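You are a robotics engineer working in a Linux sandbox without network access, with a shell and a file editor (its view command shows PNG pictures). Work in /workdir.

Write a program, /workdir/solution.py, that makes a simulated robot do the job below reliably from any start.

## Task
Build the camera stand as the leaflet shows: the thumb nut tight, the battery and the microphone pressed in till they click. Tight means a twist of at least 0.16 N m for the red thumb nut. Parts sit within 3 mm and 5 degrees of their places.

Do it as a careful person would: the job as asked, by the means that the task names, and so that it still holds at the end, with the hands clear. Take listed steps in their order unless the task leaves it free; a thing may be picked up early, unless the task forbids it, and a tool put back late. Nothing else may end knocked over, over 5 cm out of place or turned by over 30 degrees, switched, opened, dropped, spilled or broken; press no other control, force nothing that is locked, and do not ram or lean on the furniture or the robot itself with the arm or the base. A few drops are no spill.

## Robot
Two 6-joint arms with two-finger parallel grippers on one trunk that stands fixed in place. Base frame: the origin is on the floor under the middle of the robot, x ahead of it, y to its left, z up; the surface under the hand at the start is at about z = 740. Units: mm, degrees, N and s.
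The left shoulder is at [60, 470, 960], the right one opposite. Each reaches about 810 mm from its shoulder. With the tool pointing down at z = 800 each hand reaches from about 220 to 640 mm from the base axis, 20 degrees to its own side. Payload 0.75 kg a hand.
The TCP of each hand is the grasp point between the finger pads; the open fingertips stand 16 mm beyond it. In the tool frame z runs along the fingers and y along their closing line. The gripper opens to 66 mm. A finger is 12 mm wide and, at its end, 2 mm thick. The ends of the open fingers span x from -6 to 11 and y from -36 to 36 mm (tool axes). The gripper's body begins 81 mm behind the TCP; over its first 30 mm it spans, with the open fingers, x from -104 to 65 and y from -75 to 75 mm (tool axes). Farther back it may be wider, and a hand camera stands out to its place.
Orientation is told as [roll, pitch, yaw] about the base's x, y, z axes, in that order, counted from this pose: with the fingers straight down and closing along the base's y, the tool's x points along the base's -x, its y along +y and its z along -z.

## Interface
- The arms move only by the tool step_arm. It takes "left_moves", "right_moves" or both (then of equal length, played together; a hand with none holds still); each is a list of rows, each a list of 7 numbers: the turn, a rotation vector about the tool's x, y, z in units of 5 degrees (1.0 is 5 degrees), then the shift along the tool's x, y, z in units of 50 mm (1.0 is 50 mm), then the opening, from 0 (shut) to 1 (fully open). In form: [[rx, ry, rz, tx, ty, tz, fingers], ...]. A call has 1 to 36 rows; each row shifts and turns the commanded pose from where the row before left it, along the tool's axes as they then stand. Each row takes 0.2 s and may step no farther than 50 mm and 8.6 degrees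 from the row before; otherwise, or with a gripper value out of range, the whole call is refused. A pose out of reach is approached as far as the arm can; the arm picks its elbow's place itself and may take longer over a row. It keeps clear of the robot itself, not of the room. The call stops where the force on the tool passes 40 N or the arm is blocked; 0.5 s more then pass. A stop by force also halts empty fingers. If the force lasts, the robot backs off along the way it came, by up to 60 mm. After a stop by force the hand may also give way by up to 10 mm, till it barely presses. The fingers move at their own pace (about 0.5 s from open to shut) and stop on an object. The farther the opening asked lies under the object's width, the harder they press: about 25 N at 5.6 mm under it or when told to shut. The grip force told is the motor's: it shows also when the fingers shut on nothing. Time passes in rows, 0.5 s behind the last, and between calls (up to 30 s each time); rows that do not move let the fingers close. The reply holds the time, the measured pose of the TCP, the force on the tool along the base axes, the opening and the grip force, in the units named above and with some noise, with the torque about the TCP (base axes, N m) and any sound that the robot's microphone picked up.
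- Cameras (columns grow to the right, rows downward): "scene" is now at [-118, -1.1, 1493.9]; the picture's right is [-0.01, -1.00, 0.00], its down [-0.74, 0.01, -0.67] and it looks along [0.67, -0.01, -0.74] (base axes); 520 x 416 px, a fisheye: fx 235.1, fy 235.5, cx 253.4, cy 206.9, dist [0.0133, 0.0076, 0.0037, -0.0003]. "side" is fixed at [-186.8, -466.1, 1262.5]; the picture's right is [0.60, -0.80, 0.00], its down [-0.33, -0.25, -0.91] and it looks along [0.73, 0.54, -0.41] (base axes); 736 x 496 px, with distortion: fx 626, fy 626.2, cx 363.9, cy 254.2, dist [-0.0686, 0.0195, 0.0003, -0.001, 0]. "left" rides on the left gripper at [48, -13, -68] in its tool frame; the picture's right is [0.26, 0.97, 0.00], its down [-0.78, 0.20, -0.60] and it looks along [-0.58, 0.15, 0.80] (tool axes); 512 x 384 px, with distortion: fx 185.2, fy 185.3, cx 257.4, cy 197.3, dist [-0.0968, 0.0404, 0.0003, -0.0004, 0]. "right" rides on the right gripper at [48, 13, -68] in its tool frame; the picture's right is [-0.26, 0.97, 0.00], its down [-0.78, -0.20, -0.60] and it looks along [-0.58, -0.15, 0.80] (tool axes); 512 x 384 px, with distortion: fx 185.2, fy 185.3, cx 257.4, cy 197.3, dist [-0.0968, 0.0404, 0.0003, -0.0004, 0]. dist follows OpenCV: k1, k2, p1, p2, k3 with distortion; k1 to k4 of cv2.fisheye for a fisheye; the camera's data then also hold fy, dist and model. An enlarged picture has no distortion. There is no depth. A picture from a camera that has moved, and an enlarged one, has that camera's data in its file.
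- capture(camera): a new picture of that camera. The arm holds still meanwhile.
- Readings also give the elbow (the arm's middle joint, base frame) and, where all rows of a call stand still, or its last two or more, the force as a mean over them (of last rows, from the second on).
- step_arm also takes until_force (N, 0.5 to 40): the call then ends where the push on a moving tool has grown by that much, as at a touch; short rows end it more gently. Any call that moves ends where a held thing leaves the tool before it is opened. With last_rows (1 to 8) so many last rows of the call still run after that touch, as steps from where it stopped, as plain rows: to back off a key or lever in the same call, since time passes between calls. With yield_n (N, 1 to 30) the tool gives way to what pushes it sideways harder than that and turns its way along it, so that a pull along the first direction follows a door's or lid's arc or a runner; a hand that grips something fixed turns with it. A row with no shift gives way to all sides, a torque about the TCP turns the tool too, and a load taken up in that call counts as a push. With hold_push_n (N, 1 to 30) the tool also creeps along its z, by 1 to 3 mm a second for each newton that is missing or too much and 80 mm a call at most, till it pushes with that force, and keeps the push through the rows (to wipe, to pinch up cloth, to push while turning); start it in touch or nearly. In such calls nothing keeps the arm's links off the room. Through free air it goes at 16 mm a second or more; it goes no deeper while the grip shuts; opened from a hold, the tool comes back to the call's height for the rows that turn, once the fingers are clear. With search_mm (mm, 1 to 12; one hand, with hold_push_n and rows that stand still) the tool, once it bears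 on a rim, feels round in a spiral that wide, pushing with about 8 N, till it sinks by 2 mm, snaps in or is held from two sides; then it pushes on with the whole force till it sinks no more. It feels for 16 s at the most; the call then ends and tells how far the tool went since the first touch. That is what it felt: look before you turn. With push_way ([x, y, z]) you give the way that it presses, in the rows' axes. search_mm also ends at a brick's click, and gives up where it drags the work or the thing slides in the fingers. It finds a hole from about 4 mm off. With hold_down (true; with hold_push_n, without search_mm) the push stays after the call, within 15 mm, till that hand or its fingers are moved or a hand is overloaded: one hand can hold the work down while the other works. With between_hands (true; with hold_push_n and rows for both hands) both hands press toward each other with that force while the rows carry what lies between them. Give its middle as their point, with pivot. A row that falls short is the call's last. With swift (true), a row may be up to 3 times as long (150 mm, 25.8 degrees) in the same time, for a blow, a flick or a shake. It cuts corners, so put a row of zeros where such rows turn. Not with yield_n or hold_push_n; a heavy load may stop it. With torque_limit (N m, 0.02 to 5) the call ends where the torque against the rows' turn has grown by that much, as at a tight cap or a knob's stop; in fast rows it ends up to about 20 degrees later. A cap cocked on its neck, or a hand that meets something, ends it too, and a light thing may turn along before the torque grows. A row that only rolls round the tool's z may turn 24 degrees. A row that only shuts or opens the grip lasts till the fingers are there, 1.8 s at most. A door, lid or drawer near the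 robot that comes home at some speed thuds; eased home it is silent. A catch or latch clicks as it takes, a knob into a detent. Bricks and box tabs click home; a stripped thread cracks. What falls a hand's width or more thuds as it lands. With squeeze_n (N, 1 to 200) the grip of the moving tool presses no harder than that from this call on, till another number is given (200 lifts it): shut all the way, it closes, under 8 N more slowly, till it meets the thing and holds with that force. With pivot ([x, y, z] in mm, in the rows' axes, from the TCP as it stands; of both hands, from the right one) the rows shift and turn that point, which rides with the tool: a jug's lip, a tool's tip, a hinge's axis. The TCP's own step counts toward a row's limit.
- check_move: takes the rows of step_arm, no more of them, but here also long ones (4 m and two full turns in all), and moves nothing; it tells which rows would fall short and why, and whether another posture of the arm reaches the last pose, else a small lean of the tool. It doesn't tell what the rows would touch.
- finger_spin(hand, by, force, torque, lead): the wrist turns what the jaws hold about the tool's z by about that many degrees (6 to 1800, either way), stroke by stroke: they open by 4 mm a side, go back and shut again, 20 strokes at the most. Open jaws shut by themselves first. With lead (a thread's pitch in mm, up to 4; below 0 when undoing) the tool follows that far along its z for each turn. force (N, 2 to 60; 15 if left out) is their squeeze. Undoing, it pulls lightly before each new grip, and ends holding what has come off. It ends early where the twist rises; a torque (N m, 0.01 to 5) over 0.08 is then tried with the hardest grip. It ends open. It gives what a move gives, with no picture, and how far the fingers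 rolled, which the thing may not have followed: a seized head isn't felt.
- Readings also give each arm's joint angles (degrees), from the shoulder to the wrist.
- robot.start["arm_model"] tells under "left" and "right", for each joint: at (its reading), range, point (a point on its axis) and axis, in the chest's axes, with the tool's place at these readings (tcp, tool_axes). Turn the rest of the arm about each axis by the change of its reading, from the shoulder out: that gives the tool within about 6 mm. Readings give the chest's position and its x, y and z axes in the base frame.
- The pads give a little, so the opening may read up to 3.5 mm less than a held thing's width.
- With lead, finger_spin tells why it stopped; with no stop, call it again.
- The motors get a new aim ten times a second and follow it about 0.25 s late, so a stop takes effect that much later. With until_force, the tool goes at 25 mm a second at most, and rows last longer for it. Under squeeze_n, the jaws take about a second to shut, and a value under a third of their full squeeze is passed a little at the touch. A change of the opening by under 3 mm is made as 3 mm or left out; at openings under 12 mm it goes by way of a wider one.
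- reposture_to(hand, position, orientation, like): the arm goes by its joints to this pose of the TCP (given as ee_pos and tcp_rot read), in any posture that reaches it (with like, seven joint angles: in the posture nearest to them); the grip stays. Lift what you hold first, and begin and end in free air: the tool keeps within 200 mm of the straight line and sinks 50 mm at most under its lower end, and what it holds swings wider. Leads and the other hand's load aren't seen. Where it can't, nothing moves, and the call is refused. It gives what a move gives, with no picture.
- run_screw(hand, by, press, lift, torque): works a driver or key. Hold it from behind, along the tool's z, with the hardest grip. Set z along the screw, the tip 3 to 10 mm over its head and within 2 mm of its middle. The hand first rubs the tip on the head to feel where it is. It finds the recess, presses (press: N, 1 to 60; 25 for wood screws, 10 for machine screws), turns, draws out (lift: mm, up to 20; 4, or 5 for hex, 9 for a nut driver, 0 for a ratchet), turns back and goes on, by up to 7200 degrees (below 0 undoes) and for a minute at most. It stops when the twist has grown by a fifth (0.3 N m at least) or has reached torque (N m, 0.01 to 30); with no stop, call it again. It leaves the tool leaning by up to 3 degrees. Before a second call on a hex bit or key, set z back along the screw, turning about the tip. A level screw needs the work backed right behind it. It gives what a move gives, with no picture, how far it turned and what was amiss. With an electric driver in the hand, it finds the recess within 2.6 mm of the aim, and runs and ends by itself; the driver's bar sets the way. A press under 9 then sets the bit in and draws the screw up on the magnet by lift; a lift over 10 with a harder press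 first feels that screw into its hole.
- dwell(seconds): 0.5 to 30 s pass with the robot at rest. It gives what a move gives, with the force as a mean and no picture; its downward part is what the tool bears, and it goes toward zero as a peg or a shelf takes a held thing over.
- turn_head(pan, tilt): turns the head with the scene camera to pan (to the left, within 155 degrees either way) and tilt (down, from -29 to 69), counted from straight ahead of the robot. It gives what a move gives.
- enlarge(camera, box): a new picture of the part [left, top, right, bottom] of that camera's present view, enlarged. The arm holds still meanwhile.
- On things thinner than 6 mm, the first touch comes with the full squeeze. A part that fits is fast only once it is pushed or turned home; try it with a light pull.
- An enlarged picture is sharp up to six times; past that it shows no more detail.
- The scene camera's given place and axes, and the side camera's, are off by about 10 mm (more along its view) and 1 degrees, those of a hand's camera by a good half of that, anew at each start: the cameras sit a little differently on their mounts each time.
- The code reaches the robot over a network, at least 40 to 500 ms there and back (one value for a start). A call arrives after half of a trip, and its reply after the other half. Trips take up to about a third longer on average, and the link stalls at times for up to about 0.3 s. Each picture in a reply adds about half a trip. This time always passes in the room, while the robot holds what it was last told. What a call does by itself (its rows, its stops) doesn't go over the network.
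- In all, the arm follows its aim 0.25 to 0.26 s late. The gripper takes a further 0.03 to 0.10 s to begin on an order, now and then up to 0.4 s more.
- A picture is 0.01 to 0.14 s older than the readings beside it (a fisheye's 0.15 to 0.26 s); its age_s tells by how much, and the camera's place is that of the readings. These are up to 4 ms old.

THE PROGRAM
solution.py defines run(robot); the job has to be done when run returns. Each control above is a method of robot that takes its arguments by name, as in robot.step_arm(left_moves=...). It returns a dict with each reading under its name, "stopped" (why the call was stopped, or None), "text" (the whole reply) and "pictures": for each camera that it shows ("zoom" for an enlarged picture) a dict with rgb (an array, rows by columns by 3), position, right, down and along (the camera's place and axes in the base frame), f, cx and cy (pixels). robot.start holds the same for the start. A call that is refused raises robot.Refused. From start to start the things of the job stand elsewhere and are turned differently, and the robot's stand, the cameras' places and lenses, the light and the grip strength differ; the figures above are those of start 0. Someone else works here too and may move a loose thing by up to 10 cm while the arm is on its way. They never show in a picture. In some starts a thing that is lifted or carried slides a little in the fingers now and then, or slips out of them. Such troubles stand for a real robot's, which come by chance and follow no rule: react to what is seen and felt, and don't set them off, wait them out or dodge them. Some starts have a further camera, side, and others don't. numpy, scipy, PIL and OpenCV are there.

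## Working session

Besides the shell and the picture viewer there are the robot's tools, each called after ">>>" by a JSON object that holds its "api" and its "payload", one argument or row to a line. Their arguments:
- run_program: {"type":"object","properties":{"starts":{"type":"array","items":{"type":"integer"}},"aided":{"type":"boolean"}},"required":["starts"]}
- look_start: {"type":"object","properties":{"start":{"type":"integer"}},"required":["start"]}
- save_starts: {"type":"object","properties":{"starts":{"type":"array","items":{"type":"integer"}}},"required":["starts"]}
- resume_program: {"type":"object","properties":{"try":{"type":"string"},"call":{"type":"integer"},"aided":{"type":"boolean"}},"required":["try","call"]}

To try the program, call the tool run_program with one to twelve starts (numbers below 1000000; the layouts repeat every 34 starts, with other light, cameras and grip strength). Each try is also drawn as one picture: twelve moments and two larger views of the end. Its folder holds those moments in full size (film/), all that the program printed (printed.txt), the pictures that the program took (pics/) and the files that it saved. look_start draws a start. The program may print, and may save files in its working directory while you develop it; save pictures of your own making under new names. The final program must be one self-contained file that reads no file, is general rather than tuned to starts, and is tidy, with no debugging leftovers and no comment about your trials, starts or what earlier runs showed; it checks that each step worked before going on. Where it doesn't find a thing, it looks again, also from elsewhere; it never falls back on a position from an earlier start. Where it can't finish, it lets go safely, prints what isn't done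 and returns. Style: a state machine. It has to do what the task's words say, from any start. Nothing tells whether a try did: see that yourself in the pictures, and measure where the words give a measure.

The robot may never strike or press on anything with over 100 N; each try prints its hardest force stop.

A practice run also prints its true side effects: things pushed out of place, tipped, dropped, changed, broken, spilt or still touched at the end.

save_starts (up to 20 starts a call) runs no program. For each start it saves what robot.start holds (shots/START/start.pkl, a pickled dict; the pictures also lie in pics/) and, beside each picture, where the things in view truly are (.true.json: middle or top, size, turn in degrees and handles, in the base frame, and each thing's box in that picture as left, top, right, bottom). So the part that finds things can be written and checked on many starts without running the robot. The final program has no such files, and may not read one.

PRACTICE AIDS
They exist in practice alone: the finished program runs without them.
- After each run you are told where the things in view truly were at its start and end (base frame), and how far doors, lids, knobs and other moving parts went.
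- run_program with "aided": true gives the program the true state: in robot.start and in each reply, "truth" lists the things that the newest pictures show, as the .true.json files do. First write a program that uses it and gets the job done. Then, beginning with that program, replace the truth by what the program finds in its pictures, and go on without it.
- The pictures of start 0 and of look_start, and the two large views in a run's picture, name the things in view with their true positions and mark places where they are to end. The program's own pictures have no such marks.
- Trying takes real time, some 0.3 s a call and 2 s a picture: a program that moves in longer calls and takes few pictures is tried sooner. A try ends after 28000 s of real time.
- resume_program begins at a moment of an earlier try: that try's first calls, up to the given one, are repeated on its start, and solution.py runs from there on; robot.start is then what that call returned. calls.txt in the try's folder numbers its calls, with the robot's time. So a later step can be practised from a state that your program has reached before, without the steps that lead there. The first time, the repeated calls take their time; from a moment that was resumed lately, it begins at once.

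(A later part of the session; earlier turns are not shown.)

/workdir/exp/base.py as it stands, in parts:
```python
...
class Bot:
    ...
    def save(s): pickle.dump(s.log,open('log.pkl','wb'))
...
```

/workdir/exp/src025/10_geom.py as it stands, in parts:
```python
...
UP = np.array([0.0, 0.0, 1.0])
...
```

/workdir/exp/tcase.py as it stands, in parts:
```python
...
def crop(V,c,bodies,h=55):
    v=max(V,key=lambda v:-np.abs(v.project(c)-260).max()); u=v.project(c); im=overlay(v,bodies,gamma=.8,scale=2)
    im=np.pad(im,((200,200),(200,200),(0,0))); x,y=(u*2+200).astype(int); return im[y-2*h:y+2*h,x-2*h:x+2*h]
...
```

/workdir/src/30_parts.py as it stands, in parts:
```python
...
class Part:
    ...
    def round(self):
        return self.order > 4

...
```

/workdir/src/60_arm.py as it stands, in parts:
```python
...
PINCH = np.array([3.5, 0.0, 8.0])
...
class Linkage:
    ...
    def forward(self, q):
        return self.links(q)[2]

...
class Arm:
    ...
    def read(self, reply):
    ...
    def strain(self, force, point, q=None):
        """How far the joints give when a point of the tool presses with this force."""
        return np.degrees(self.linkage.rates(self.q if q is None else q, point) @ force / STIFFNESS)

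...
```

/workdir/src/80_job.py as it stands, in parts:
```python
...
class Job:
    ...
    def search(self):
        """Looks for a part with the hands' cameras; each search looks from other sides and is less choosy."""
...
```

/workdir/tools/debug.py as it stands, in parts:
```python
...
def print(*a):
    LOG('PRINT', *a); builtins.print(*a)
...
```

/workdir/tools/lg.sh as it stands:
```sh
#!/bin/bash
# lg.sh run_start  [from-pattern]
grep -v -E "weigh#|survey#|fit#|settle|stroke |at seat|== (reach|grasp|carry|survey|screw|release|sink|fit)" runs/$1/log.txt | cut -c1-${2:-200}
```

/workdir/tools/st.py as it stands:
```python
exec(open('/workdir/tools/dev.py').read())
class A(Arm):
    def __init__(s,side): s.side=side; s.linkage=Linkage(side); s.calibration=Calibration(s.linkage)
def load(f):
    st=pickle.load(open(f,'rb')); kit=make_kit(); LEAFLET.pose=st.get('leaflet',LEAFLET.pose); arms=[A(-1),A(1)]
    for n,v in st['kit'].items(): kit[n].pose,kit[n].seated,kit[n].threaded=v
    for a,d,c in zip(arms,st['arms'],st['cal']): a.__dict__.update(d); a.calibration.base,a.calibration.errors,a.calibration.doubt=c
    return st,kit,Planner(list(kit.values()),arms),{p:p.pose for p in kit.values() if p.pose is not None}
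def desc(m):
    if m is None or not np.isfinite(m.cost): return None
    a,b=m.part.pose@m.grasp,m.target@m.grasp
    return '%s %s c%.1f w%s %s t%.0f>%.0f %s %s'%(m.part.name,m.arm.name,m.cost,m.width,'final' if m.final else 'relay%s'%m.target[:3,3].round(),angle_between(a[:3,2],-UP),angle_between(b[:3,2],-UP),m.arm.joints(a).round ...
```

>>> {"api": "run_program", "payload": {
  "starts": [12,19,32,4,10,14,15,16,17,18]
}}

```text
start 12: the program ran to its end; ended at 1656 s after 722 calls; force stops 0; side effects: none; picture: runs/030_start12/film.png
truly, at the start (base frame, mm): square column middle [548.0, 472.0, 836.0], turned -90.0 degrees; black arm middle [414.0, 359.0, 767.0], turned 7.0 degrees; steel counterweight middle [400.0, -279.0, 761.0], turned -27.0 degrees; ring light middle [535.0, -115.0, 758.0], turned -90.0 degrees; blue camera middle [300.0, -201.0, 761.0], turned 167.0 degrees; orange battery middle [663.0, 393.0, 753.0], turned -83.0 degrees; red thumb nut middle [512.0, -324.0, 747.0], turned 178.0 degrees; microphone middle [725.0, -213.0, 752.0], turned 14.0 degrees; steel foot middle [468.0, 113.0, 771.0], turned -90.0 degrees; project board middle [473.0, 110.0, 759.0], turned -90.0 degrees
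truly, at the end (base frame, mm): square column middle [469.0, 154.0, 846.0], turned -90.0 degrees; black arm middle [469.0, 102.0, 916.0], turned -90.0 degrees; steel counterweight middle [470.0, 214.0, 921.0], turned 113.0 degrees; ring light middle [468.0, 43.0, 913.0], turned -144.0 degrees; blue camera middle [469.0, 42.0, 912.0], turned 90.0 degrees; orange battery middle [469.0, 217.0, 772.0], turned -90.0 degrees; red thumb nut middle [469.0, 152.0, 929.0], turned -37.0 degrees; microphone middle [469.0, 41.0, 950.0], turned 71.0 degrees
Setback: the arm is not where it was.
seated ['foot', 'batt', 'colu', 'arm', 'thum', 'coun', 'ring', 'came', 'micr'] tries [0, 1, 1, 2, 3, 2, 1, 1, 2] real 2311

start 19: the program ran to its end; ended at 2098 s after 880 calls; force stops 2, the hardest at 40 N; side effects: none; picture: runs/030_start19/film.png
truly, at the start (base frame, mm): square column middle [548.0, 322.0, 836.0], turned -90.0 degrees; black arm middle [471.0, 195.0, 767.0], turned 0.0 degrees; steel counterweight middle [289.0, -317.0, 752.0], turned 180.0 degrees; ring light middle [535.0, -265.0, 758.0], turned -90.0 degrees; blue camera middle [589.0, -89.0, 770.0], turned 121.0 degrees; orange battery middle [665.0, 316.0, 753.0], turned -9.0 degrees; red thumb nut middle [288.0, -125.0, 747.0], turned -69.0 degrees; microphone middle [299.0, -249.0, 752.0], turned -1.0 degrees; steel foot middle [468.0, -37.0, 771.0], turned -90.0 degrees; project board middle [473.0, -40.0, 759.0], turned -90.0 degrees
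truly, at the end (base frame, mm): square column middle [423.0, 36.0, 846.0], turned -172.0 degrees; black arm middle [431.0, -15.0, 916.0], turned -82.0 degrees; steel counterweight middle [414.0, 97.0, 921.0], turned 123.0 degrees; ring light middle [439.0, -74.0, 913.0], turned 151.0 degrees; blue camera middle [439.0, -74.0, 912.0], turned -82.0 degrees; orange battery middle [415.0, 99.0, 772.0], turned 98.0 degrees; red thumb nut middle [423.0, 35.0, 929.0], turned -128.0 degrees; microphone middle [440.0, -75.0, 950.0], turned -81.0 degrees
Setback: the battery does not click.
Setback: the left arm was stopped: stopped in row 10 (left hand): the force on the tool passed its limit at 40 N (the readings are from after the stop); the commanded pose is now the measured one.
Setback: the left arm was stopped: stopped in row 9 (left hand): the force on the tool passed its limit at 40 N (the readings are from after the stop); the commanded pose is now the measured one.
Setback: the battery lies otherwise than it seemed.
Setback: the battery is not where it was.
Setback: something is in the way of the right hand.
Setback: the right arm was stopped: stopped in row 16 (right hand): the held thing left the tool; the commanded pose is now the measured one.
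seated ['foot', 'batt', 'colu', 'arm', 'thum', 'coun', 'ring', 'came', 'micr'] tries [0, 6, 1, 1, 2, 2, 1, 2, 1] real 2747

start 32: the program ran to its end; ended at 1555 s after 714 calls; force stops 0; side effects: none; picture: runs/030_start32/film.png
truly, at the start (base frame, mm): square column middle [548.0, 422.0, 836.0], turned -90.0 degrees; black arm middle [471.0, 295.0, 767.0], turned 0.0 degrees; steel counterweight middle [626.0, -336.0, 759.0], turned 174.0 degrees; ring light middle [535.0, -165.0, 758.0], turned -90.0 degrees; blue camera middle [365.0, -307.0, 770.0], turned -14.0 degrees; orange battery middle [294.0, 412.0, 753.0], turned -178.0 degrees; red thumb nut middle [292.0, -167.0, 747.0], turned 63.0 degrees; microphone middle [418.0, -193.0, 761.0], turned 59.0 degrees; steel foot middle [468.0, 63.0, 771.0], turned -90.0 degrees; project board middle [473.0, 60.0, 759.0], turned -90.0 degrees
truly, at the end (base frame, mm): square column middle [469.0, 104.0, 846.0], turned 90.0 degrees; black arm middle [469.0, 52.0, 916.0], turned -90.0 degrees; steel counterweight middle [469.0, 164.0, 921.0], turned -142.0 degrees; ring light middle [469.0, -7.0, 913.0], turned -165.0 degrees; blue camera middle [470.0, -8.0, 912.0], turned 91.0 degrees; orange battery middle [469.0, 167.0, 772.0], turned 90.0 degrees; red thumb nut middle [469.0, 103.0, 929.0], turned 161.0 degrees; microphone middle [470.0, -9.0, 950.0], turned -100.0 degrees
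Setback: the battery is not where it was.
seated ['foot', 'batt', 'colu', 'arm', 'thum', 'coun', 'ring', 'came', 'micr'] tries [0, 3, 1, 1, 2, 2, 1, 1, 1] real 2339

start 4: the program ran to its end; ended at 1825 s after 778 calls; force stops 0; side effects: none; picture: runs/030_start4/film.png
truly, at the start (base frame, mm): square column middle [548.0, 372.0, 836.0], turned -90.0 degrees; black arm middle [471.0, 245.0, 767.0], turned 0.0 degrees; steel counterweight middle [572.0, -428.0, 752.0], turned -169.0 degrees; ring light middle [456.0, -269.0, 758.0], turned 83.0 degrees; blue camera middle [288.0, -76.0, 761.0], turned 65.0 degrees; orange battery middle [631.0, 459.0, 753.0], turned -149.0 degrees; red thumb nut middle [649.0, -290.0, 747.0], turned 131.0 degrees; microphone middle [617.0, -43.0, 761.0], turned 64.0 degrees; steel foot middle [468.0, 13.0, 771.0], turned -90.0 degrees; project board middle [473.0, 10.0, 759.0], turned -90.0 degrees
truly, at the end (base frame, mm): square column middle [468.0, 54.0, 846.0], turned 180.0 degrees; black arm middle [468.0, 2.0, 916.0], turned -90.0 degrees; steel counterweight middle [468.0, 114.0, 921.0], turned 56.0 degrees; ring light middle [469.0, -57.0, 913.0], turned -50.0 degrees; blue camera middle [468.0, -58.0, 912.0], turned 90.0 degrees; orange battery middle [468.0, 117.0, 772.0], turned 90.0 degrees; red thumb nut middle [468.0, 53.0, 929.0], turned -146.0 degrees; microphone middle [468.0, -59.0, 950.0], turned -78.0 degrees
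Setback: the microphone lies otherwise than it seemed.
seated ['foot', 'batt', 'colu', 'arm', 'thum', 'coun', 'ring', 'came', 'micr'] tries [0, 2, 1, 1, 2, 2, 1, 1, 2] real 2520

start 10: the program ran to its end; ended at 1437 s after 689 calls; force stops 0; side effects: none; picture: runs/030_start10/film.png
truly, at the start (base frame, mm): square column middle [548.0, 422.0, 836.0], turned -90.0 degrees; black arm middle [471.0, 295.0, 767.0], turned 0.0 degrees; steel counterweight middle [291.0, -281.0, 752.0], turned 129.0 degrees; ring light middle [535.0, -165.0, 758.0], turned -90.0 degrees; blue camera middle [359.0, -259.0, 770.0], turned -85.0 degrees; orange battery middle [356.0, 158.0, 762.0], turned 113.0 degrees; red thumb nut middle [366.0, 71.0, 756.0], turned -162.0 degrees; microphone middle [346.0, -193.0, 761.0], turned 118.0 degrees; steel foot middle [468.0, 63.0, 771.0], turned -90.0 degrees; project board middle [473.0, 60.0, 759.0], turned -90.0 degrees
truly, at the end (base frame, mm): square column middle [468.0, 104.0, 846.0], turned 0.0 degrees; black arm middle [469.0, 52.0, 916.0], turned -90.0 degrees; steel counterweight middle [468.0, 164.0, 921.0], turned -170.0 degrees; ring light middle [469.0, -7.0, 913.0], turned -108.0 degrees; blue camera middle [470.0, -7.0, 912.0], turned -89.0 degrees; orange battery middle [468.0, 167.0, 772.0], turned -90.0 degrees; red thumb nut middle [468.0, 103.0, 929.0], turned 132.0 degrees; microphone middle [470.0, -9.0, 950.0], turned -75.0 degrees
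Setback: the left arm was stopped: stopped in row 7 (left hand): the held thing left the tool; the commanded pose is now the measured one.
seated ['foot', 'batt', 'colu', 'arm', 'thum', 'coun', 'ring', 'came', 'micr'] tries [0, 1, 1, 1, 2, 3, 1, 1, 1] real 2132

start 14: the program ran to its end; ended at 1609 s after 797 calls; force stops 0; side effects: none; picture: runs/030_start14/film.png
truly, at the start (base frame, mm): square column middle [598.0, 372.0, 836.0], turned -90.0 degrees; black arm middle [521.0, 245.0, 767.0], turned 0.0 degrees; steel counterweight middle [450.0, -321.0, 761.0], turned -131.0 degrees; ring light middle [612.0, -212.0, 758.0], turned -113.0 degrees; blue camera middle [351.0, -129.0, 761.0], turned -31.0 degrees; orange battery middle [399.0, 365.0, 762.0], turned -62.0 degrees; red thumb nut middle [476.0, -384.0, 756.0], turned 95.0 degrees; microphone middle [678.0, -410.0, 752.0], turned -107.0 degrees; steel foot middle [518.0, 13.0, 771.0], turned -90.0 degrees; project board middle [523.0, 10.0, 759.0], turned -90.0 degrees
truly, at the end (base frame, mm): square column middle [518.0, 54.0, 846.0], turned 90.0 degrees; black arm middle [519.0, 2.0, 916.0], turned -90.0 degrees; steel counterweight middle [518.0, 114.0, 921.0], turned 113.0 degrees; ring light middle [519.0, -57.0, 913.0], turned -155.0 degrees; blue camera middle [520.0, -58.0, 912.0], turned 91.0 degrees; orange battery middle [518.0, 117.0, 772.0], turned 90.0 degrees; red thumb nut middle [518.0, 53.0, 929.0], turned 45.0 degrees; microphone middle [520.0, -59.0, 950.0], turned -124.0 degrees
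Setback: something is in the way of the left hand.
Setback: the right arm was stopped: stopped in row 7 (right hand): the held thing left the tool; the commanded pose is now the measured one.
seated ['foot', 'batt', 'colu', 'arm', 'thum', 'coun', 'ring', 'came', 'micr'] tries [0, 1, 2, 1, 2, 2, 2, 1, 1] real 2361

start 15: the program ran to its end; ended at 1378 s after 701 calls; force stops 0; side effects: none; picture: runs/030_start15/film.png
truly, at the start (base frame, mm): square column middle [598.0, 422.0, 836.0], turned -90.0 degrees; black arm middle [521.0, 295.0, 767.0], turned 0.0 degrees; steel counterweight middle [590.0, -375.0, 752.0], turned -45.0 degrees; ring light middle [531.0, -236.0, 758.0], turned 51.0 degrees; blue camera middle [696.0, -329.0, 761.0], turned 49.0 degrees; orange battery middle [337.0, 216.0, 753.0], turned 177.0 degrees; red thumb nut middle [343.0, 9.0, 747.0], turned 125.0 degrees; microphone middle [332.0, -235.0, 752.0], turned 128.0 degrees; steel foot middle [518.0, 63.0, 771.0], turned -90.0 degrees; project board middle [523.0, 60.0, 759.0], turned -90.0 degrees
truly, at the end (base frame, mm): square column middle [518.0, 104.0, 846.0], turned -90.0 degrees; black arm middle [519.0, 52.0, 916.0], turned -90.0 degrees; steel counterweight middle [518.0, 165.0, 921.0], turned -14.0 degrees; ring light middle [519.0, -7.0, 913.0], turned -29.0 degrees; blue camera middle [519.0, -7.0, 912.0], turned 90.0 degrees; orange battery middle [518.0, 167.0, 772.0], turned -90.0 degrees; red thumb nut middle [518.0, 103.0, 929.0], turned 116.0 degrees; microphone middle [519.0, -9.0, 950.0], turned -102.0 degrees
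Setback: the battery is not where it was.
seated ['foot', 'batt', 'colu', 'arm', 'thum', 'coun', 'ring', 'came', 'micr'] tries [0, 2, 1, 1, 2, 2, 1, 1, 1] real 2003

start 16: the program ran to its end; ended at 1540 s after 780 calls; force stops 0; side effects: none; picture: runs/030_start16/film.png
truly, at the start (base frame, mm): square column middle [598.0, 422.0, 836.0], turned -90.0 degrees; black arm middle [521.0, 295.0, 767.0], turned 0.0 degrees; steel counterweight middle [474.0, -202.0, 761.0], turned -54.0 degrees; ring light middle [624.0, -192.0, 758.0], turned -114.0 degrees; blue camera middle [356.0, 28.0, 761.0], turned -179.0 degrees; orange battery middle [368.0, 137.0, 761.0], turned -136.0 degrees; red thumb nut middle [375.0, -120.0, 756.0], turned 158.0 degrees; microphone middle [385.0, -275.0, 761.0], turned -74.0 degrees; steel foot middle [518.0, 63.0, 771.0], turned -90.0 degrees; project board middle [523.0, 60.0, 759.0], turned -90.0 degrees
truly, at the end (base frame, mm): square column middle [518.0, 104.0, 846.0], turned -90.0 degrees; black arm middle [518.0, 53.0, 916.0], turned -90.0 degrees; steel counterweight middle [518.0, 165.0, 921.0], turned 54.0 degrees; ring light middle [518.0, -6.0, 913.0], turned -69.0 degrees; blue camera middle [519.0, -7.0, 912.0], turned -90.0 degrees; orange battery middle [518.0, 167.0, 772.0], turned -90.0 degrees; red thumb nut middle [518.0, 103.0, 929.0], turned -135.0 degrees; microphone middle [519.0, -8.0, 950.0], turned 146.0 degrees
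Setback: the microphone does not click.
Setback: there is no room to put the microphone down.
Setback: there is no room to put the microphone down.
Setback: the microphone lies otherwise than it seemed.
seated ['foot', 'batt', 'colu', 'arm', 'thum', 'coun', 'ring', 'came', 'micr'] tries [0, 1, 1, 1, 2, 2, 1, 1, 3] real 2338

start 17: the program ran to its end; ended at 1590 s after 723 calls; force stops 0; side effects: none; picture: runs/030_start17/film.png
truly, at the start (base frame, mm): square column middle [598.0, 422.0, 836.0], turned -90.0 degrees; black arm middle [521.0, 295.0, 767.0], turned 0.0 degrees; steel counterweight middle [378.0, -64.0, 761.0], turned 125.0 degrees; ring light middle [592.0, -173.0, 758.0], turned 96.0 degrees; blue camera middle [482.0, -362.0, 761.0], turned 47.0 degrees; orange battery middle [529.0, 444.0, 762.0], turned -52.0 degrees; red thumb nut middle [560.0, -396.0, 747.0], turned -173.0 degrees; microphone middle [654.0, -288.0, 761.0], turned 171.0 degrees; steel foot middle [518.0, 63.0, 771.0], turned -90.0 degrees; project board middle [523.0, 60.0, 759.0], turned -90.0 degrees
truly, at the end (base frame, mm): square column middle [518.0, 104.0, 846.0], turned -90.0 degrees; black arm middle [518.0, 52.0, 916.0], turned -90.0 degrees; steel counterweight middle [518.0, 164.0, 921.0], turned 80.0 degrees; ring light middle [518.0, -7.0, 913.0], turned 102.0 degrees; blue camera middle [518.0, -7.0, 912.0], turned 90.0 degrees; orange battery middle [518.0, 167.0, 772.0], turned -90.0 degrees; red thumb nut middle [518.0, 103.0, 929.0], turned 135.0 degrees; microphone middle [518.0, -8.0, 950.0], turned -94.0 degrees
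seated ['foot', 'batt', 'colu', 'arm', 'thum', 'coun', 'ring', 'came', 'micr'] tries [0, 1, 1, 1, 3, 1, 1, 1, 2] real 2361

start 18: the program ran to its end; ended at 1491 s after 720 calls; force stops 0; side effects: none; picture: runs/030_start18/film.png
truly, at the start (base frame, mm): square column middle [598.0, 372.0, 836.0], turned -90.0 degrees; black arm middle [476.0, 259.0, 767.0], turned 180.0 degrees; steel counterweight middle [724.0, -323.0, 752.0], turned 86.0 degrees; ring light middle [575.0, -224.0, 758.0], turned -166.0 degrees; blue camera middle [346.0, -77.0, 761.0], turned 170.0 degrees; orange battery middle [405.0, 144.0, 762.0], turned 140.0 degrees; red thumb nut middle [350.0, -239.0, 747.0], turned 10.0 degrees; microphone middle [539.0, -424.0, 752.0], turned -95.0 degrees; steel foot middle [518.0, 13.0, 771.0], turned -90.0 degrees; project board middle [523.0, 10.0, 759.0], turned -90.0 degrees
truly, at the end (base frame, mm): square column middle [518.0, 54.0, 846.0], turned -90.0 degrees; black arm middle [519.0, 2.0, 916.0], turned -90.0 degrees; steel counterweight middle [518.0, 115.0, 921.0], turned 27.0 degrees; ring light middle [518.0, -56.0, 913.0], turned -157.0 degrees; blue camera middle [519.0, -57.0, 912.0], turned -90.0 degrees; orange battery middle [518.0, 117.0, 772.0], turned -90.0 degrees; red thumb nut middle [518.0, 53.0, 929.0], turned 94.0 degrees; microphone middle [519.0, -58.0, 950.0], turned -104.0 degrees
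seated ['foot', 'batt', 'colu', 'arm', 'thum', 'coun', 'ring', 'came', 'micr'] tries [0, 1, 1, 1, 2, 2, 1, 1, 1] real 2115
```

```bash
cd /workdir; tools/lg.sh 030_start19 175 | awk '/== plan column/{exit} {print}' | grep -v -E "find (col|ring|arm|cam|thumb|micro|counter)|mount|    print " | head -75
```

```text
   0.0    8 == start  call None
  21.7   27   leaflet#1 True [190.7   3.1   0.6] t0.1 y-0
  21.7   27 == calibrate  call 5
 138.9  518   find battery 0.82 [204.4 354.6  13.2] t90.2 y-98
 138.9  619   ink [ 0.26 -0.08  0.    0.  ] turned 90
 138.9  619 == plan battery call 16
 138.9  654   move camera right cost 6.5  w 60 RELAY [  -0. -350.    9.] t0.0 y30 tilts 25 25 [36. 59. 49. -3. 49.  4.] [ 23.  30. 107. -38.  48. 109.]
 225.1  688   width 59.6
 232.8  697   held: off [-1.4  1.  38.5  0.2  0.6 -0.5] target moved [-0.  0.  0.  0.  0.  0.] grip [ 1.9  0.4  0.3 -0.3 -0.3 -0.2] w 59.6
 232.8  698 == lay camera call 30
 248.3  711     lower z 2.7 2.0 1.0 0.2 0.1 0.1 0.1 -0.1 | Fz 2 2 2 4 7 8 12 14
 248.3  711       end [ 2.3  0.1 -0.1] [-0.3 -0.3  0.7] F [-6.8 -2.2 13.9] M [0.11 0.1  0.08] w 59.6
 262.8  736   ink [ 0.34 -0.1   0.    0.  ] turned 0
 262.8  736 == plan battery call 43
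 262.8  765   move column left cost 5.6  w 20 RELAY [-20. 330.   9.] t0.0 y0 tilts 0 0 [18. 38. 68. -3. 76. 16.] [26. 24. 93. -3. 65. 24.]
 306.3  792   width 19.2
 310.2  799   held: off [-0.4  1.7 38.1  1.1 -0.3  1.3] target moved [0. 0. 0. 0. 0. 0.] grip [ 0.5 -0.6  0.8 -0.6  0.  -0.8] w 19.2
 310.2  800 == lay column call 51
 324.5  814     lower z 2.5 1.1 1.1 1.1 1.1 1.1 1.2 | Fz 2 2 5 10 10 11 12
 324.5  814       end [ 2.3 -1.2  1.2] [-0.  -0.5  0. ] F [-2.2  0.5 11.5] M [-0.16 -0.01  0.08] w 19.2
 339.3  837   ink [ 0.36 -0.11  0.    0.  ] turned 0
 339.3  838 == plan battery call 63
 339.3  843   move battery left cost 2.1  w 56 final tilts 20 20 [16. 58. 54. -8. 50.  9.] [ 40.  50.  66.  16.  54. -62.]
 361.7  855   ink [ 0.33 -0.11  0.    0.  ] turned 0
 367.2  861   ink [ 0.35 -0.11  0.    0.  ] turned 0
 377.0  867   width 55.2
 384.0  878   held: off [ 0.2  0.4 36.2 -0.3  1.  -0.7] target moved [-0.2 -0.7  0.   0.   0.   0. ] grip [-0.  -0.  -2.6  1.1 -0.3  0.7] w 55.2
 399.9  895   held: off [-0.4 -0.3 12.8 -0.4 -0.3  0.4] target moved [-0.3  0.1  0.   0.  -0.   0.1] grip [ 0.2 -0.4 -3.2  0.7 -0.3  0.3] w 55.2
 415.3  910     lower z 11.4 10.1 9.6 9.4 9.3 9.3 9.3 9.2 | Fz 1 1 3 5 8 10 11 12
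 415.3  910       end [1.4 0.7 9.2] [-0.3 -0.7  0.2] F [-4.6  6.9 12.4] M [ 0.17  0.41 -0.23] w 55.2
 419.1  915     wiggle z 4.3 | Fz 1
 419.1  915       end [-0.6  1.   4.3] [-0.3 -0.2  0.1] F [-1.2  0.5  1.3] M [-0.02  0.01 -0.01] w 55.2
 419.1  915 == press battery call 88
 428.3  931     force l [ 7.5 -7.  26.9] tips at [ -5.4 103.9  31.5]
 429.8  933     force l [ 4.2 -3.5 27.8] tips at [ -5.5 103.9  31.5]
 431.4  936     force l [ 2.3 -2.3 27.8] tips at [ -5.6 103.9  31.7]
 433.0  938     force l [ 7.7 -7.9 34.1] tips at [ -5.6 104.   31.6]
 436.0  940     press z 2.2 2.1 2.0 1.8 1.8 1.9 1.9 1.9 2.1 2.0 1.7 | Fz 14 16 20 23 27 28 28 34 1
 436.0  940       end [-0.4  1.   1.7] [ 0.  -0.5 -0.2] F [ 7.  -5.8  0.9] M [ 0.18  0.19 -0.11] w 55.2
 436.0  940 PRINT Setback: the battery does not click.
 436.0  940 == recover battery call 99
 436.0  942     ! step_arm ['heard: snap']
 437.3  947     force l [ 18.5 -17.8 -22.5] tips at [-16.3 111.3  32.8]
 440.3  947   drift l [-0.2 -4.2 -0.2  0.5  0.1 -0.4] q [ 41.  49.  67.  13.  57. -58.] range [ 41.  45.  67.  13.  53. -60.] [ 41.  49.  68.  14.  58. -58.]
 440.3  953     ! step_arm stopped in row 10 (left hand): the force on the tool passed its limit at 40 N (the readings are from after the stop); the commanded pose is now the 
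 444.0  953 PRINT Setback: the left arm was stopped: stopped in row 10 (left hand): the force on the tool passed its limit at 40 N (the readings are from after the stop); the 
 444.0  953 == recover battery call 102
 445.4  959     force l [ 13.  -11.8 -21.2] tips at [-40.  128.1  39.9]
 448.3  959   drift l [ 0.4 -4.1  0.1 -0.4 -0.2  0.7] q [ 42.  49.  65.  10.  68. -52.] range [ 42.  45.  65.  10.  64. -52.] [ 42.  48.  66.  10.  68. -51.]
 448.3  962     force l [ 17.9 -15.6 -22.3] tips at [-40.3 128.3  39.8]
 449.9  966     ! step_arm stopped in row 9 (left hand): the force on the tool passed its limit at 40 N (the readings are from after the stop); the commanded pose is now the m
 452.9  966 PRINT Setback: the left arm was stopped: stopped in row 9 (left hand): the force on the tool passed its limit at 40 N (the readings are from after the stop); the c
 452.9  966 == recover battery call 106
 455.5  972     force l [-14.4  12.9  14.9] tips at [-58.8 138.3  37.6]
 456.9  972     lower z 399.9 399.9 399.8 | Fz 8 11 15
 456.9  972       end [  0.4  -0.2 399.8] [-0.   0.3 -0. ] F [-14.4  12.9  14.9] M [ 0.07 -0.71  0.21] w 56.0
 463.5  978   drift l [ 0.4 -0.8  1.4 -0.5 -0.6  1.6] q [ 41.  46.  58.   8.  83. -49.] range [ 42.  46.  59.   7.  74. -47.] [ 43.  49.  64.   8.  83. -47.]
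 476.7 1001   find battery 0.51 [-56.4 126.4  32.4] t90.9 y-172
 476.7 1009   find battery 0.52 [-64.8 125.8  46.7] t87.7 y-118
 476.7 1013   ink [0.03 0.   0.   0.  ] turned 90
 476.7 1014 == plan battery call 115
 476.7 1020   move battery left cost 2.8  w 26 final tilts 37 55 [ 62.  40.  93. -54.  50. -76.] [ 65.  44.  96. -81.  55. 130.]
 509.4 1034   ink [ 0.    0.    0.   -0.01] turned 90
 509.4 1034 PRINT Setback: the battery lies otherwise than it seemed.
 509.4 1034 == recover battery call 118
 531.2 1058   ink [0.09 0.   0.   0.  ] turned 90
 531.2 1058 == plan battery call 123
 531.2 1062   move battery left cost 2.2  w 26 final tilts 39 40 [ 62.  39.  93. -56.  51. 104.] [ 61.  41.  94. -62.  46. -70.]
 557.0 1074   ink [0.08 0.   0.   0.  ] turned 0
 563.4 1081 PRINT Setback: the battery is not where it was.
 563.4 1081 == recover battery call 127
 584.5 1109   find battery 0.51 [-56.4 126.4  32.4] t91.1 y-172
 584.5 1116   find battery 0.48 [-60.  152.   32.6] t90.5 y8
 584.5 1120   ink [0.3 0.  0.  0. ] turned 90
 584.5 1121 == plan battery call 132
```

```bash
cd /workdir; tools/lg.sh 030_start16 175 | awk '/== plan micro/{f=1} f{print}' | grep -v -E "find (col|ring|arm|cam|thumb|counter)|mount|    print " | head -60
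```

```text
1245.0 1955 == plan microphone call 464
1245.0 1956   move microphone right cost 2.5  w 24.0 final tilts 44 45 [ 52.  44.  94. -37.  73. -33.] [ 39.  39.  60.  32.  47. -52.]
1279.8 1986   width 22.4
1288.8 2002   held: off [-0.8  1.  41.4 -1.3 -0.4  0.3] target moved [ 1.4 -2.6 -2.6  1.7  0.2 -0. ] grip [ 0.7  0.2 -1.8  0.  -0.5  0. ] w 22.4
1297.5 2016   held: off [ 0.5  0.4 17.8  0.2  0.4 -0.2] target moved [ 0.3 -0.2  0.2 -0.  -0.3 -0. ] grip [ 0.7  0.1 -1.9  0.1 -0.3 -0. ] w 22.4
1318.2 2052     lower z 15.4 14.1 12.8 11.5 8.8 8.2 3.4 2.7 1.3 -0.0 -0.2 -0.0 | Fz 2 2 1 2 2 3 7 7 6
1318.2 2052       end [ 1.8 -0.3 -0. ] [ 0.4  0.2 -0.3] F [ 0.9 -0.7  6.5] M [0.01 0.11 0.06] w 22.4
1318.2 2052 == press microphone call 494
1325.5 2070     press z -1.0 -2.3 -3.4 -4.5 -6.2 -1.4 | Fz 9 11 15 17 21 3
1325.5 2070       end [-1.3 -4.6 -1.4] [-1.1  0.1  0.4] F [1.6 1.7 3.4] M [-0.08  0.13  0.14] w 22.4
1325.5 2070 PRINT Setback: the microphone does not click.
1325.5 2070 == recover microphone call 500
1329.2 2077 PRINT Setback: there is no room to put the microphone down.
1329.2 2077 == recover microphone call 502
1333.2 2082 PRINT Setback: there is no room to put the microphone down.
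1333.2 2082 == recover microphone call 504
1368.9 2121     lower z 396.9 394.9 394.9 391.1 387.7 383.3 380.3 378.0 378.1 376.2 371.7 367.5 367.0 365.1 362.2 358.1 356.8 355.8 353.0 352.5 349.6 347.3 343.8 338.2 337.3 3
1368.9 2121       end [  3.9  -1.5 322.3] [ 0.9 -0.2 -0.8] F [-2.  -2.6  7.1] M [ 0.08  0.03 -0.06] w 22.4
1369.9 2126     ! step_arm ['heard: thud']
1385.8 2157   find microphone 0.53 [ -39.7 -291.8   20.2] t89.2 y20
1385.8 2171   find microphone 0.57 [ -40.9 -291.4   21.5] t90.8 y-15
1385.8 2173 == plan microphone call 543
1385.8 2173   move microphone right cost 2.7  w 24.0 final tilts 51 40 [   6.   43.  102.   66.   56. -132.] [ 39.  40.  56.  26.  53. 134.]
1416.9 2183 PRINT Setback: the microphone lies otherwise than it seemed.
1416.9 2183 == recover microphone call 545
1435.0 2211   find microphone 0.56 [ -40.1 -291.9   20.6] t89.7 y85
1435.0 2212 == plan microphone call 550
1435.0 2212   move microphone right cost 2.8  w 24.0 final tilts 30 60 [  14.   36.  103.   43.   41. -108.] [33. 42. 62. 61. 54. 93.]
1471.8 2238   width 22.4
1484.8 2253   held: off [-0.6  1.4 44.9 -0.3 -0.1 -0.5] target moved [ 2.8 -2.9 -2.   1.5  0.7 -0. ] grip [-0.8  0.4 -1.6  0.3  0.7  0.3] w 22.4
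1492.5 2264   held: off [ 0.  -0.9 15.4 -0.1 -0.1  0. ] target moved [ 0.3 -0.1 -0.1 -0.1  0.   0. ] grip [-1.2  0.9 -2.   0.3  0.7  0.3] w 22.4
1510.7 2292     lower z 14.1 11.6 11.5 10.9 9.7 7.5 4.4 2.5 2.0 1.7 1.0 | Fz 2 2 3 2 1 2 3 5 6
1510.7 2292       end [ 1.1 -0.4  1. ] [ 0.6  0.4 -0.5] F [-5.4 -5.3  5.6] M [ 0.1  -0.03 -0.08] w 22.4
1510.7 2292 == press microphone call 576
1515.5 2309     ! step_arm ['heard: snap']
1516.8 2312     force r [ 1.7 -0.2 25.1] tips at [ -1.4 -66.2 213.3]
1518.0 2312     press z -0.8 -1.9 -2.8 -4.1 -6.1 -6.4 | Fz 12 14 17 22 23 25
1518.0 2312       end [ 1.1 -7.1 -6.4] [-1.7 -0.4  0.1] F [ 1.7 -0.2 25.1] M [0.5  0.34 0.11] w 22.4
1538.9 2338 END {'foot': '[0. 0. 0.] t0.0 y0', 'battery': '[ -5.  106.9  19. ] t0.0 y0', 'column': '[-5.  44.8 19. ] t0.0 y0', 'arm': '[ -5.   44.8 159. ] t0.0 y-90', 'thumb n
```

```bash
cd /workdir; python3 -c "
from PIL import Image
im=Image.open('runs/030_start19/film.png'); print(im.size); w,h=im.size; im.crop((0,int(h*.6),w,h)).save('/tmp/a.png')"; ls runs/030_start19/film | tail -4; python3 -c "
import json; d=json.load(open('/workdir/shots/19/pics/000_scene.true.json')); print(d.keys()); print([ (k,v) for k,v in d.items() if k!='things'][:3]); print([t for t in d['things'] if 'foot' in t['name']])" | cut -c1-900
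```

```text
(1280, 1000)
08_1245s.png
09_1531s.png
10_1795s.png
11_2098s.png
dict_keys(['time_s', 'things'])
[('time_s', 0.0)]
[{'name': 'steel foot', 'centre': [468.0, -37.0, 771.0], 'size': [255.0, 136.0, 44.0], 'yaw': -90.0, 'tilt': 0, 'foot_top_z': [749.0, 793.0], 'box': [264, 284, 334, 325]}]
```

View /tmp/a.png

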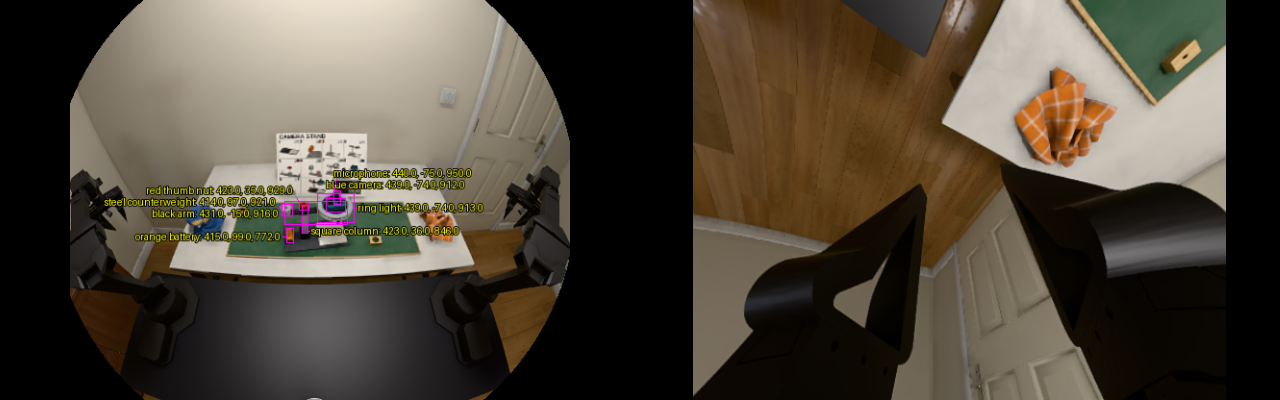

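```bash
cd /workdir; tools/lg.sh 030_start19 165 | awk '/== plan column/{exit} {print}' | grep -v -E "find (col|ring|arm|cam|thumb|micro|counter)|mount|    print " | tail -n +76 | head -30; tools/lg.sh 030_start14 165 | grep -B4 "in the way" | head
```

```text
 584.5 1125   move battery left cost 0.4  w 26 final tilts 3 0 [  49.   44.   75.   -7.   61. -123.] [47. 46. 72. -4. 64. 53.]
 617.1 1138   ink [0.32 0.   0.   0.  ] turned 0
 622.4 1143   ink [0.33 0.   0.   0.  ] turned 0
 632.7 1153     ! step_arm ['heard: pop']
 635.6 1153   width 25.2
 648.6 1169   held: off [ 0.6 -0.2 34.1  2.1  1.1  0.4] target moved [ 0.3 -0.1 -0.   0.  -0.  -0.1] grip [ 0.  -0.6  1.4 -2.1  0.6 -0.1] w 25.2
 659.8 1181   held: off [ 0.6 -0.6 15.5 -0.3 -0.2  0.1] target moved [ 0.  -0.2 -0.  -0.   0.   0. ] grip [ 0.  -0.8  1.6 -2.1  0.7 -0.5] w 25.2
 689.9 1211     lower z 11.4 10.4 8.9 6.8 6.3 4.6 2.1 2.2 2.2 2.1 | Fz 2 3 2 2 2 9 9 12 16
 689.9 1211       end [-0.2 -0.1  2.1] [-0.3 -0.2  0.1] F [-4.   3.7 16.2] M [ 0.29  0.36 -0.01] w 25.2
 689.9 1211 == press battery call 165
 689.9 1213     ! step_arm ['heard: snap']
 692.8 1215     press z 1.1 1.1 | Fz 15 14
 692.8 1215       end [-0.5  0.1  1.1] [-0.3 -0.2  0.2] F [-1.5  1.7 14.1] M [0.33 0.25 0.06] w 25.2
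 252.5  739 == plan column call 55
 252.5  749   move column left cost 1.1  w 20 final tilts 25 25 [ 13.  29.  88. -10.  40.  15.] [ 49.  49.  50. -22.  66.  51.]
 291.4  781   width 19.5
 299.0  792   held: off [-0.8 -0.3 49.3  0.2 -1.3  0.2] target moved [-0.2 -0.3  0.   0.   0.  -0. ] grip [ 1.5  0.   2.   0.3 -1.2 -0.1] w 19.5
 302.6  795 PRINT Setback: something is in the way of the left hand.
```

```bash
cd /workdir; awk '$1>=299 && $1<=345' runs/030_start14/log.txt | cut -c1-200 | head -12; grep -h -c drift runs/030_*/log.txt | tr '\n' ' '; cat tools/debug_cfg.py; grep -h "drift" runs/030_start14/log.txt | head -5 | cut -c1-200
```

```text
 299.0  792   fit#38 hand[-0.1 -1.2 -0.9  0.  -0.4  0.2] foot[-0.2 -0.3  0.   0.   0.  -0. ] batte[-0.4 -0.2 -0.   0.4 -0.4 -0.1] grip[ 2.  -0.7 -2.5 -0.4 -1.2 -0. ] brd 0.86/0.75 foot 0.65/0.63 batt 
 299.0  792   held: off [-0.8 -0.3 49.3  0.2 -1.3  0.2] target moved [-0.2 -0.3  0.   0.   0.  -0. ] grip [ 1.5  0.   2.   0.3 -1.2 -0.1] w 19.5
 299.0  792 == fit column call 69
 302.6  795 PRINT Setback: something is in the way of the left hand.
 302.6  795 == recover column call 70
 307.5  800 == carry column call 72
 314.0  809   fit#39 hand[ 0.1 -0.1  0.3 -0.1  0.1  0.1] grip[-1.1  1.5  0.3  0.3  0.2  0.5] brd 0.85/0.80 colu 0.66/0.63
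 314.0  809   held: off [ 0.7  0.5 43.2 -0.2  0.3  0.3] target moved [0. 0. 0. 0. 0. 0.] grip [-0.9  0.7  0.1 -0.4 -0.3 -0.4] w 19.5
 314.0  809 == lay column call 73
 328.9  825     lower z 3.2 1.2 -0.1 -0.1 -0.1 -0.3 -0.4 -0.4 | Fz -0 1 3 3 5 10 13 13
 328.9  825       end [ 2.7 -1.  -0.4] [-0.3 -0.4 -0.5] F [-2.7  1.5 13.4] M [0.13 0.13 0.05] w 19.5
 334.7  832 == survey column call 87
9 0 0 0 1 1 3 3 3 0 TRACE = ('lower', 'wiggle', 'press')
STATES = ('start', 'calibrate', 'survey', 'search', 'plan', 'reach', 'grasp', 'carry', 'lay', 'fit', 'sink', 'press', 'start_thread', 'take_nut', 'screw', 'release', 'recover')
DRIFT = 1.5
```

```bash
cd /workdir; python3 - <<'EOF'
import re,glob,numpy as np
T={'battery':10,'column':34,'arm':22,'thumb nut':11.6,'counterweight':30,'ring light':9,'camera':10.3,'microphone':14}
S={}
for f in glob.glob('runs/0[23][089]_start*/log.txt'):
    part=None
    for l in open(f):
        m=re.search(r'  move (.*) (left|right) cost.*?(final|RELAY).*\[([^\]]*)\]\s*$',l)
        if m: part,fin,q=m[1],m[3]=='final',np.array(m[4].split(),float); continue
        if '== recover' in l: part=None
        m=re.search(r'held: off \[([^\]]*)\] target moved \[([^\]]*)\] grip \[([^\]]*)\]',l)
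        if m and part:
            o,t,g=(np.array(x.split(),float) for x in m.groups())
            if fin: S.setdefault(part,[]).append((o[2]+t[2]+g[2]-T[part]-25,q[1]))
            part=None
for p,v in S.items():
    v=np.array(v); print(p,len(v),np.percentile(v[:,0],[5,50,95]).round(1),'q1',np.percentile(v[:,1],[5,50,95]))
EOF
cat > /tmp/t.py <<'EOF'
exec(open('/workdir/tools/st.py').read())
a=A(1)
for q in ([40,37,68,0,75,0],[49,49,50,-22,66,51],[35,45,73,2,64,36]):
    q=np.array(q,float); a.q=q; d=a.strain(UP,PINCH); print((a.linkage.forward(q+d)-a.linkage.forward(q))[:3,3])
EOF
python3 /tmp/t.py
```

```text
battery 50 [-3.6 -0.1  2.5] q1 [38.45 43.   54.55]
column 27 [-5.9 -3.1  0. ] q1 [33.5 43.  48. ]
arm 26 [-5.2 -2.   4.3] q1 [33.25 40.   47.75]
thumb nut 26 [-3.6  0.   2.6] q1 [27.  37.5 48.5]
counterweight 27 [-5.5 -2.   0.4] q1 [24.5 34.  48.1]
ring light 25 [-6.3 -1.9  0.9] q1 [33.  41.  48.4]
camera 25 [-5.9 -2.4  1. ] q1 [33. 44. 53.]
microphone 23 [-3.4  0.3  2.8] q1 [27.2 36.  49.3]
[0.36 0.3  1.37]
[0.93 0.25 2.26]
[0.5  0.43 1.28]
```

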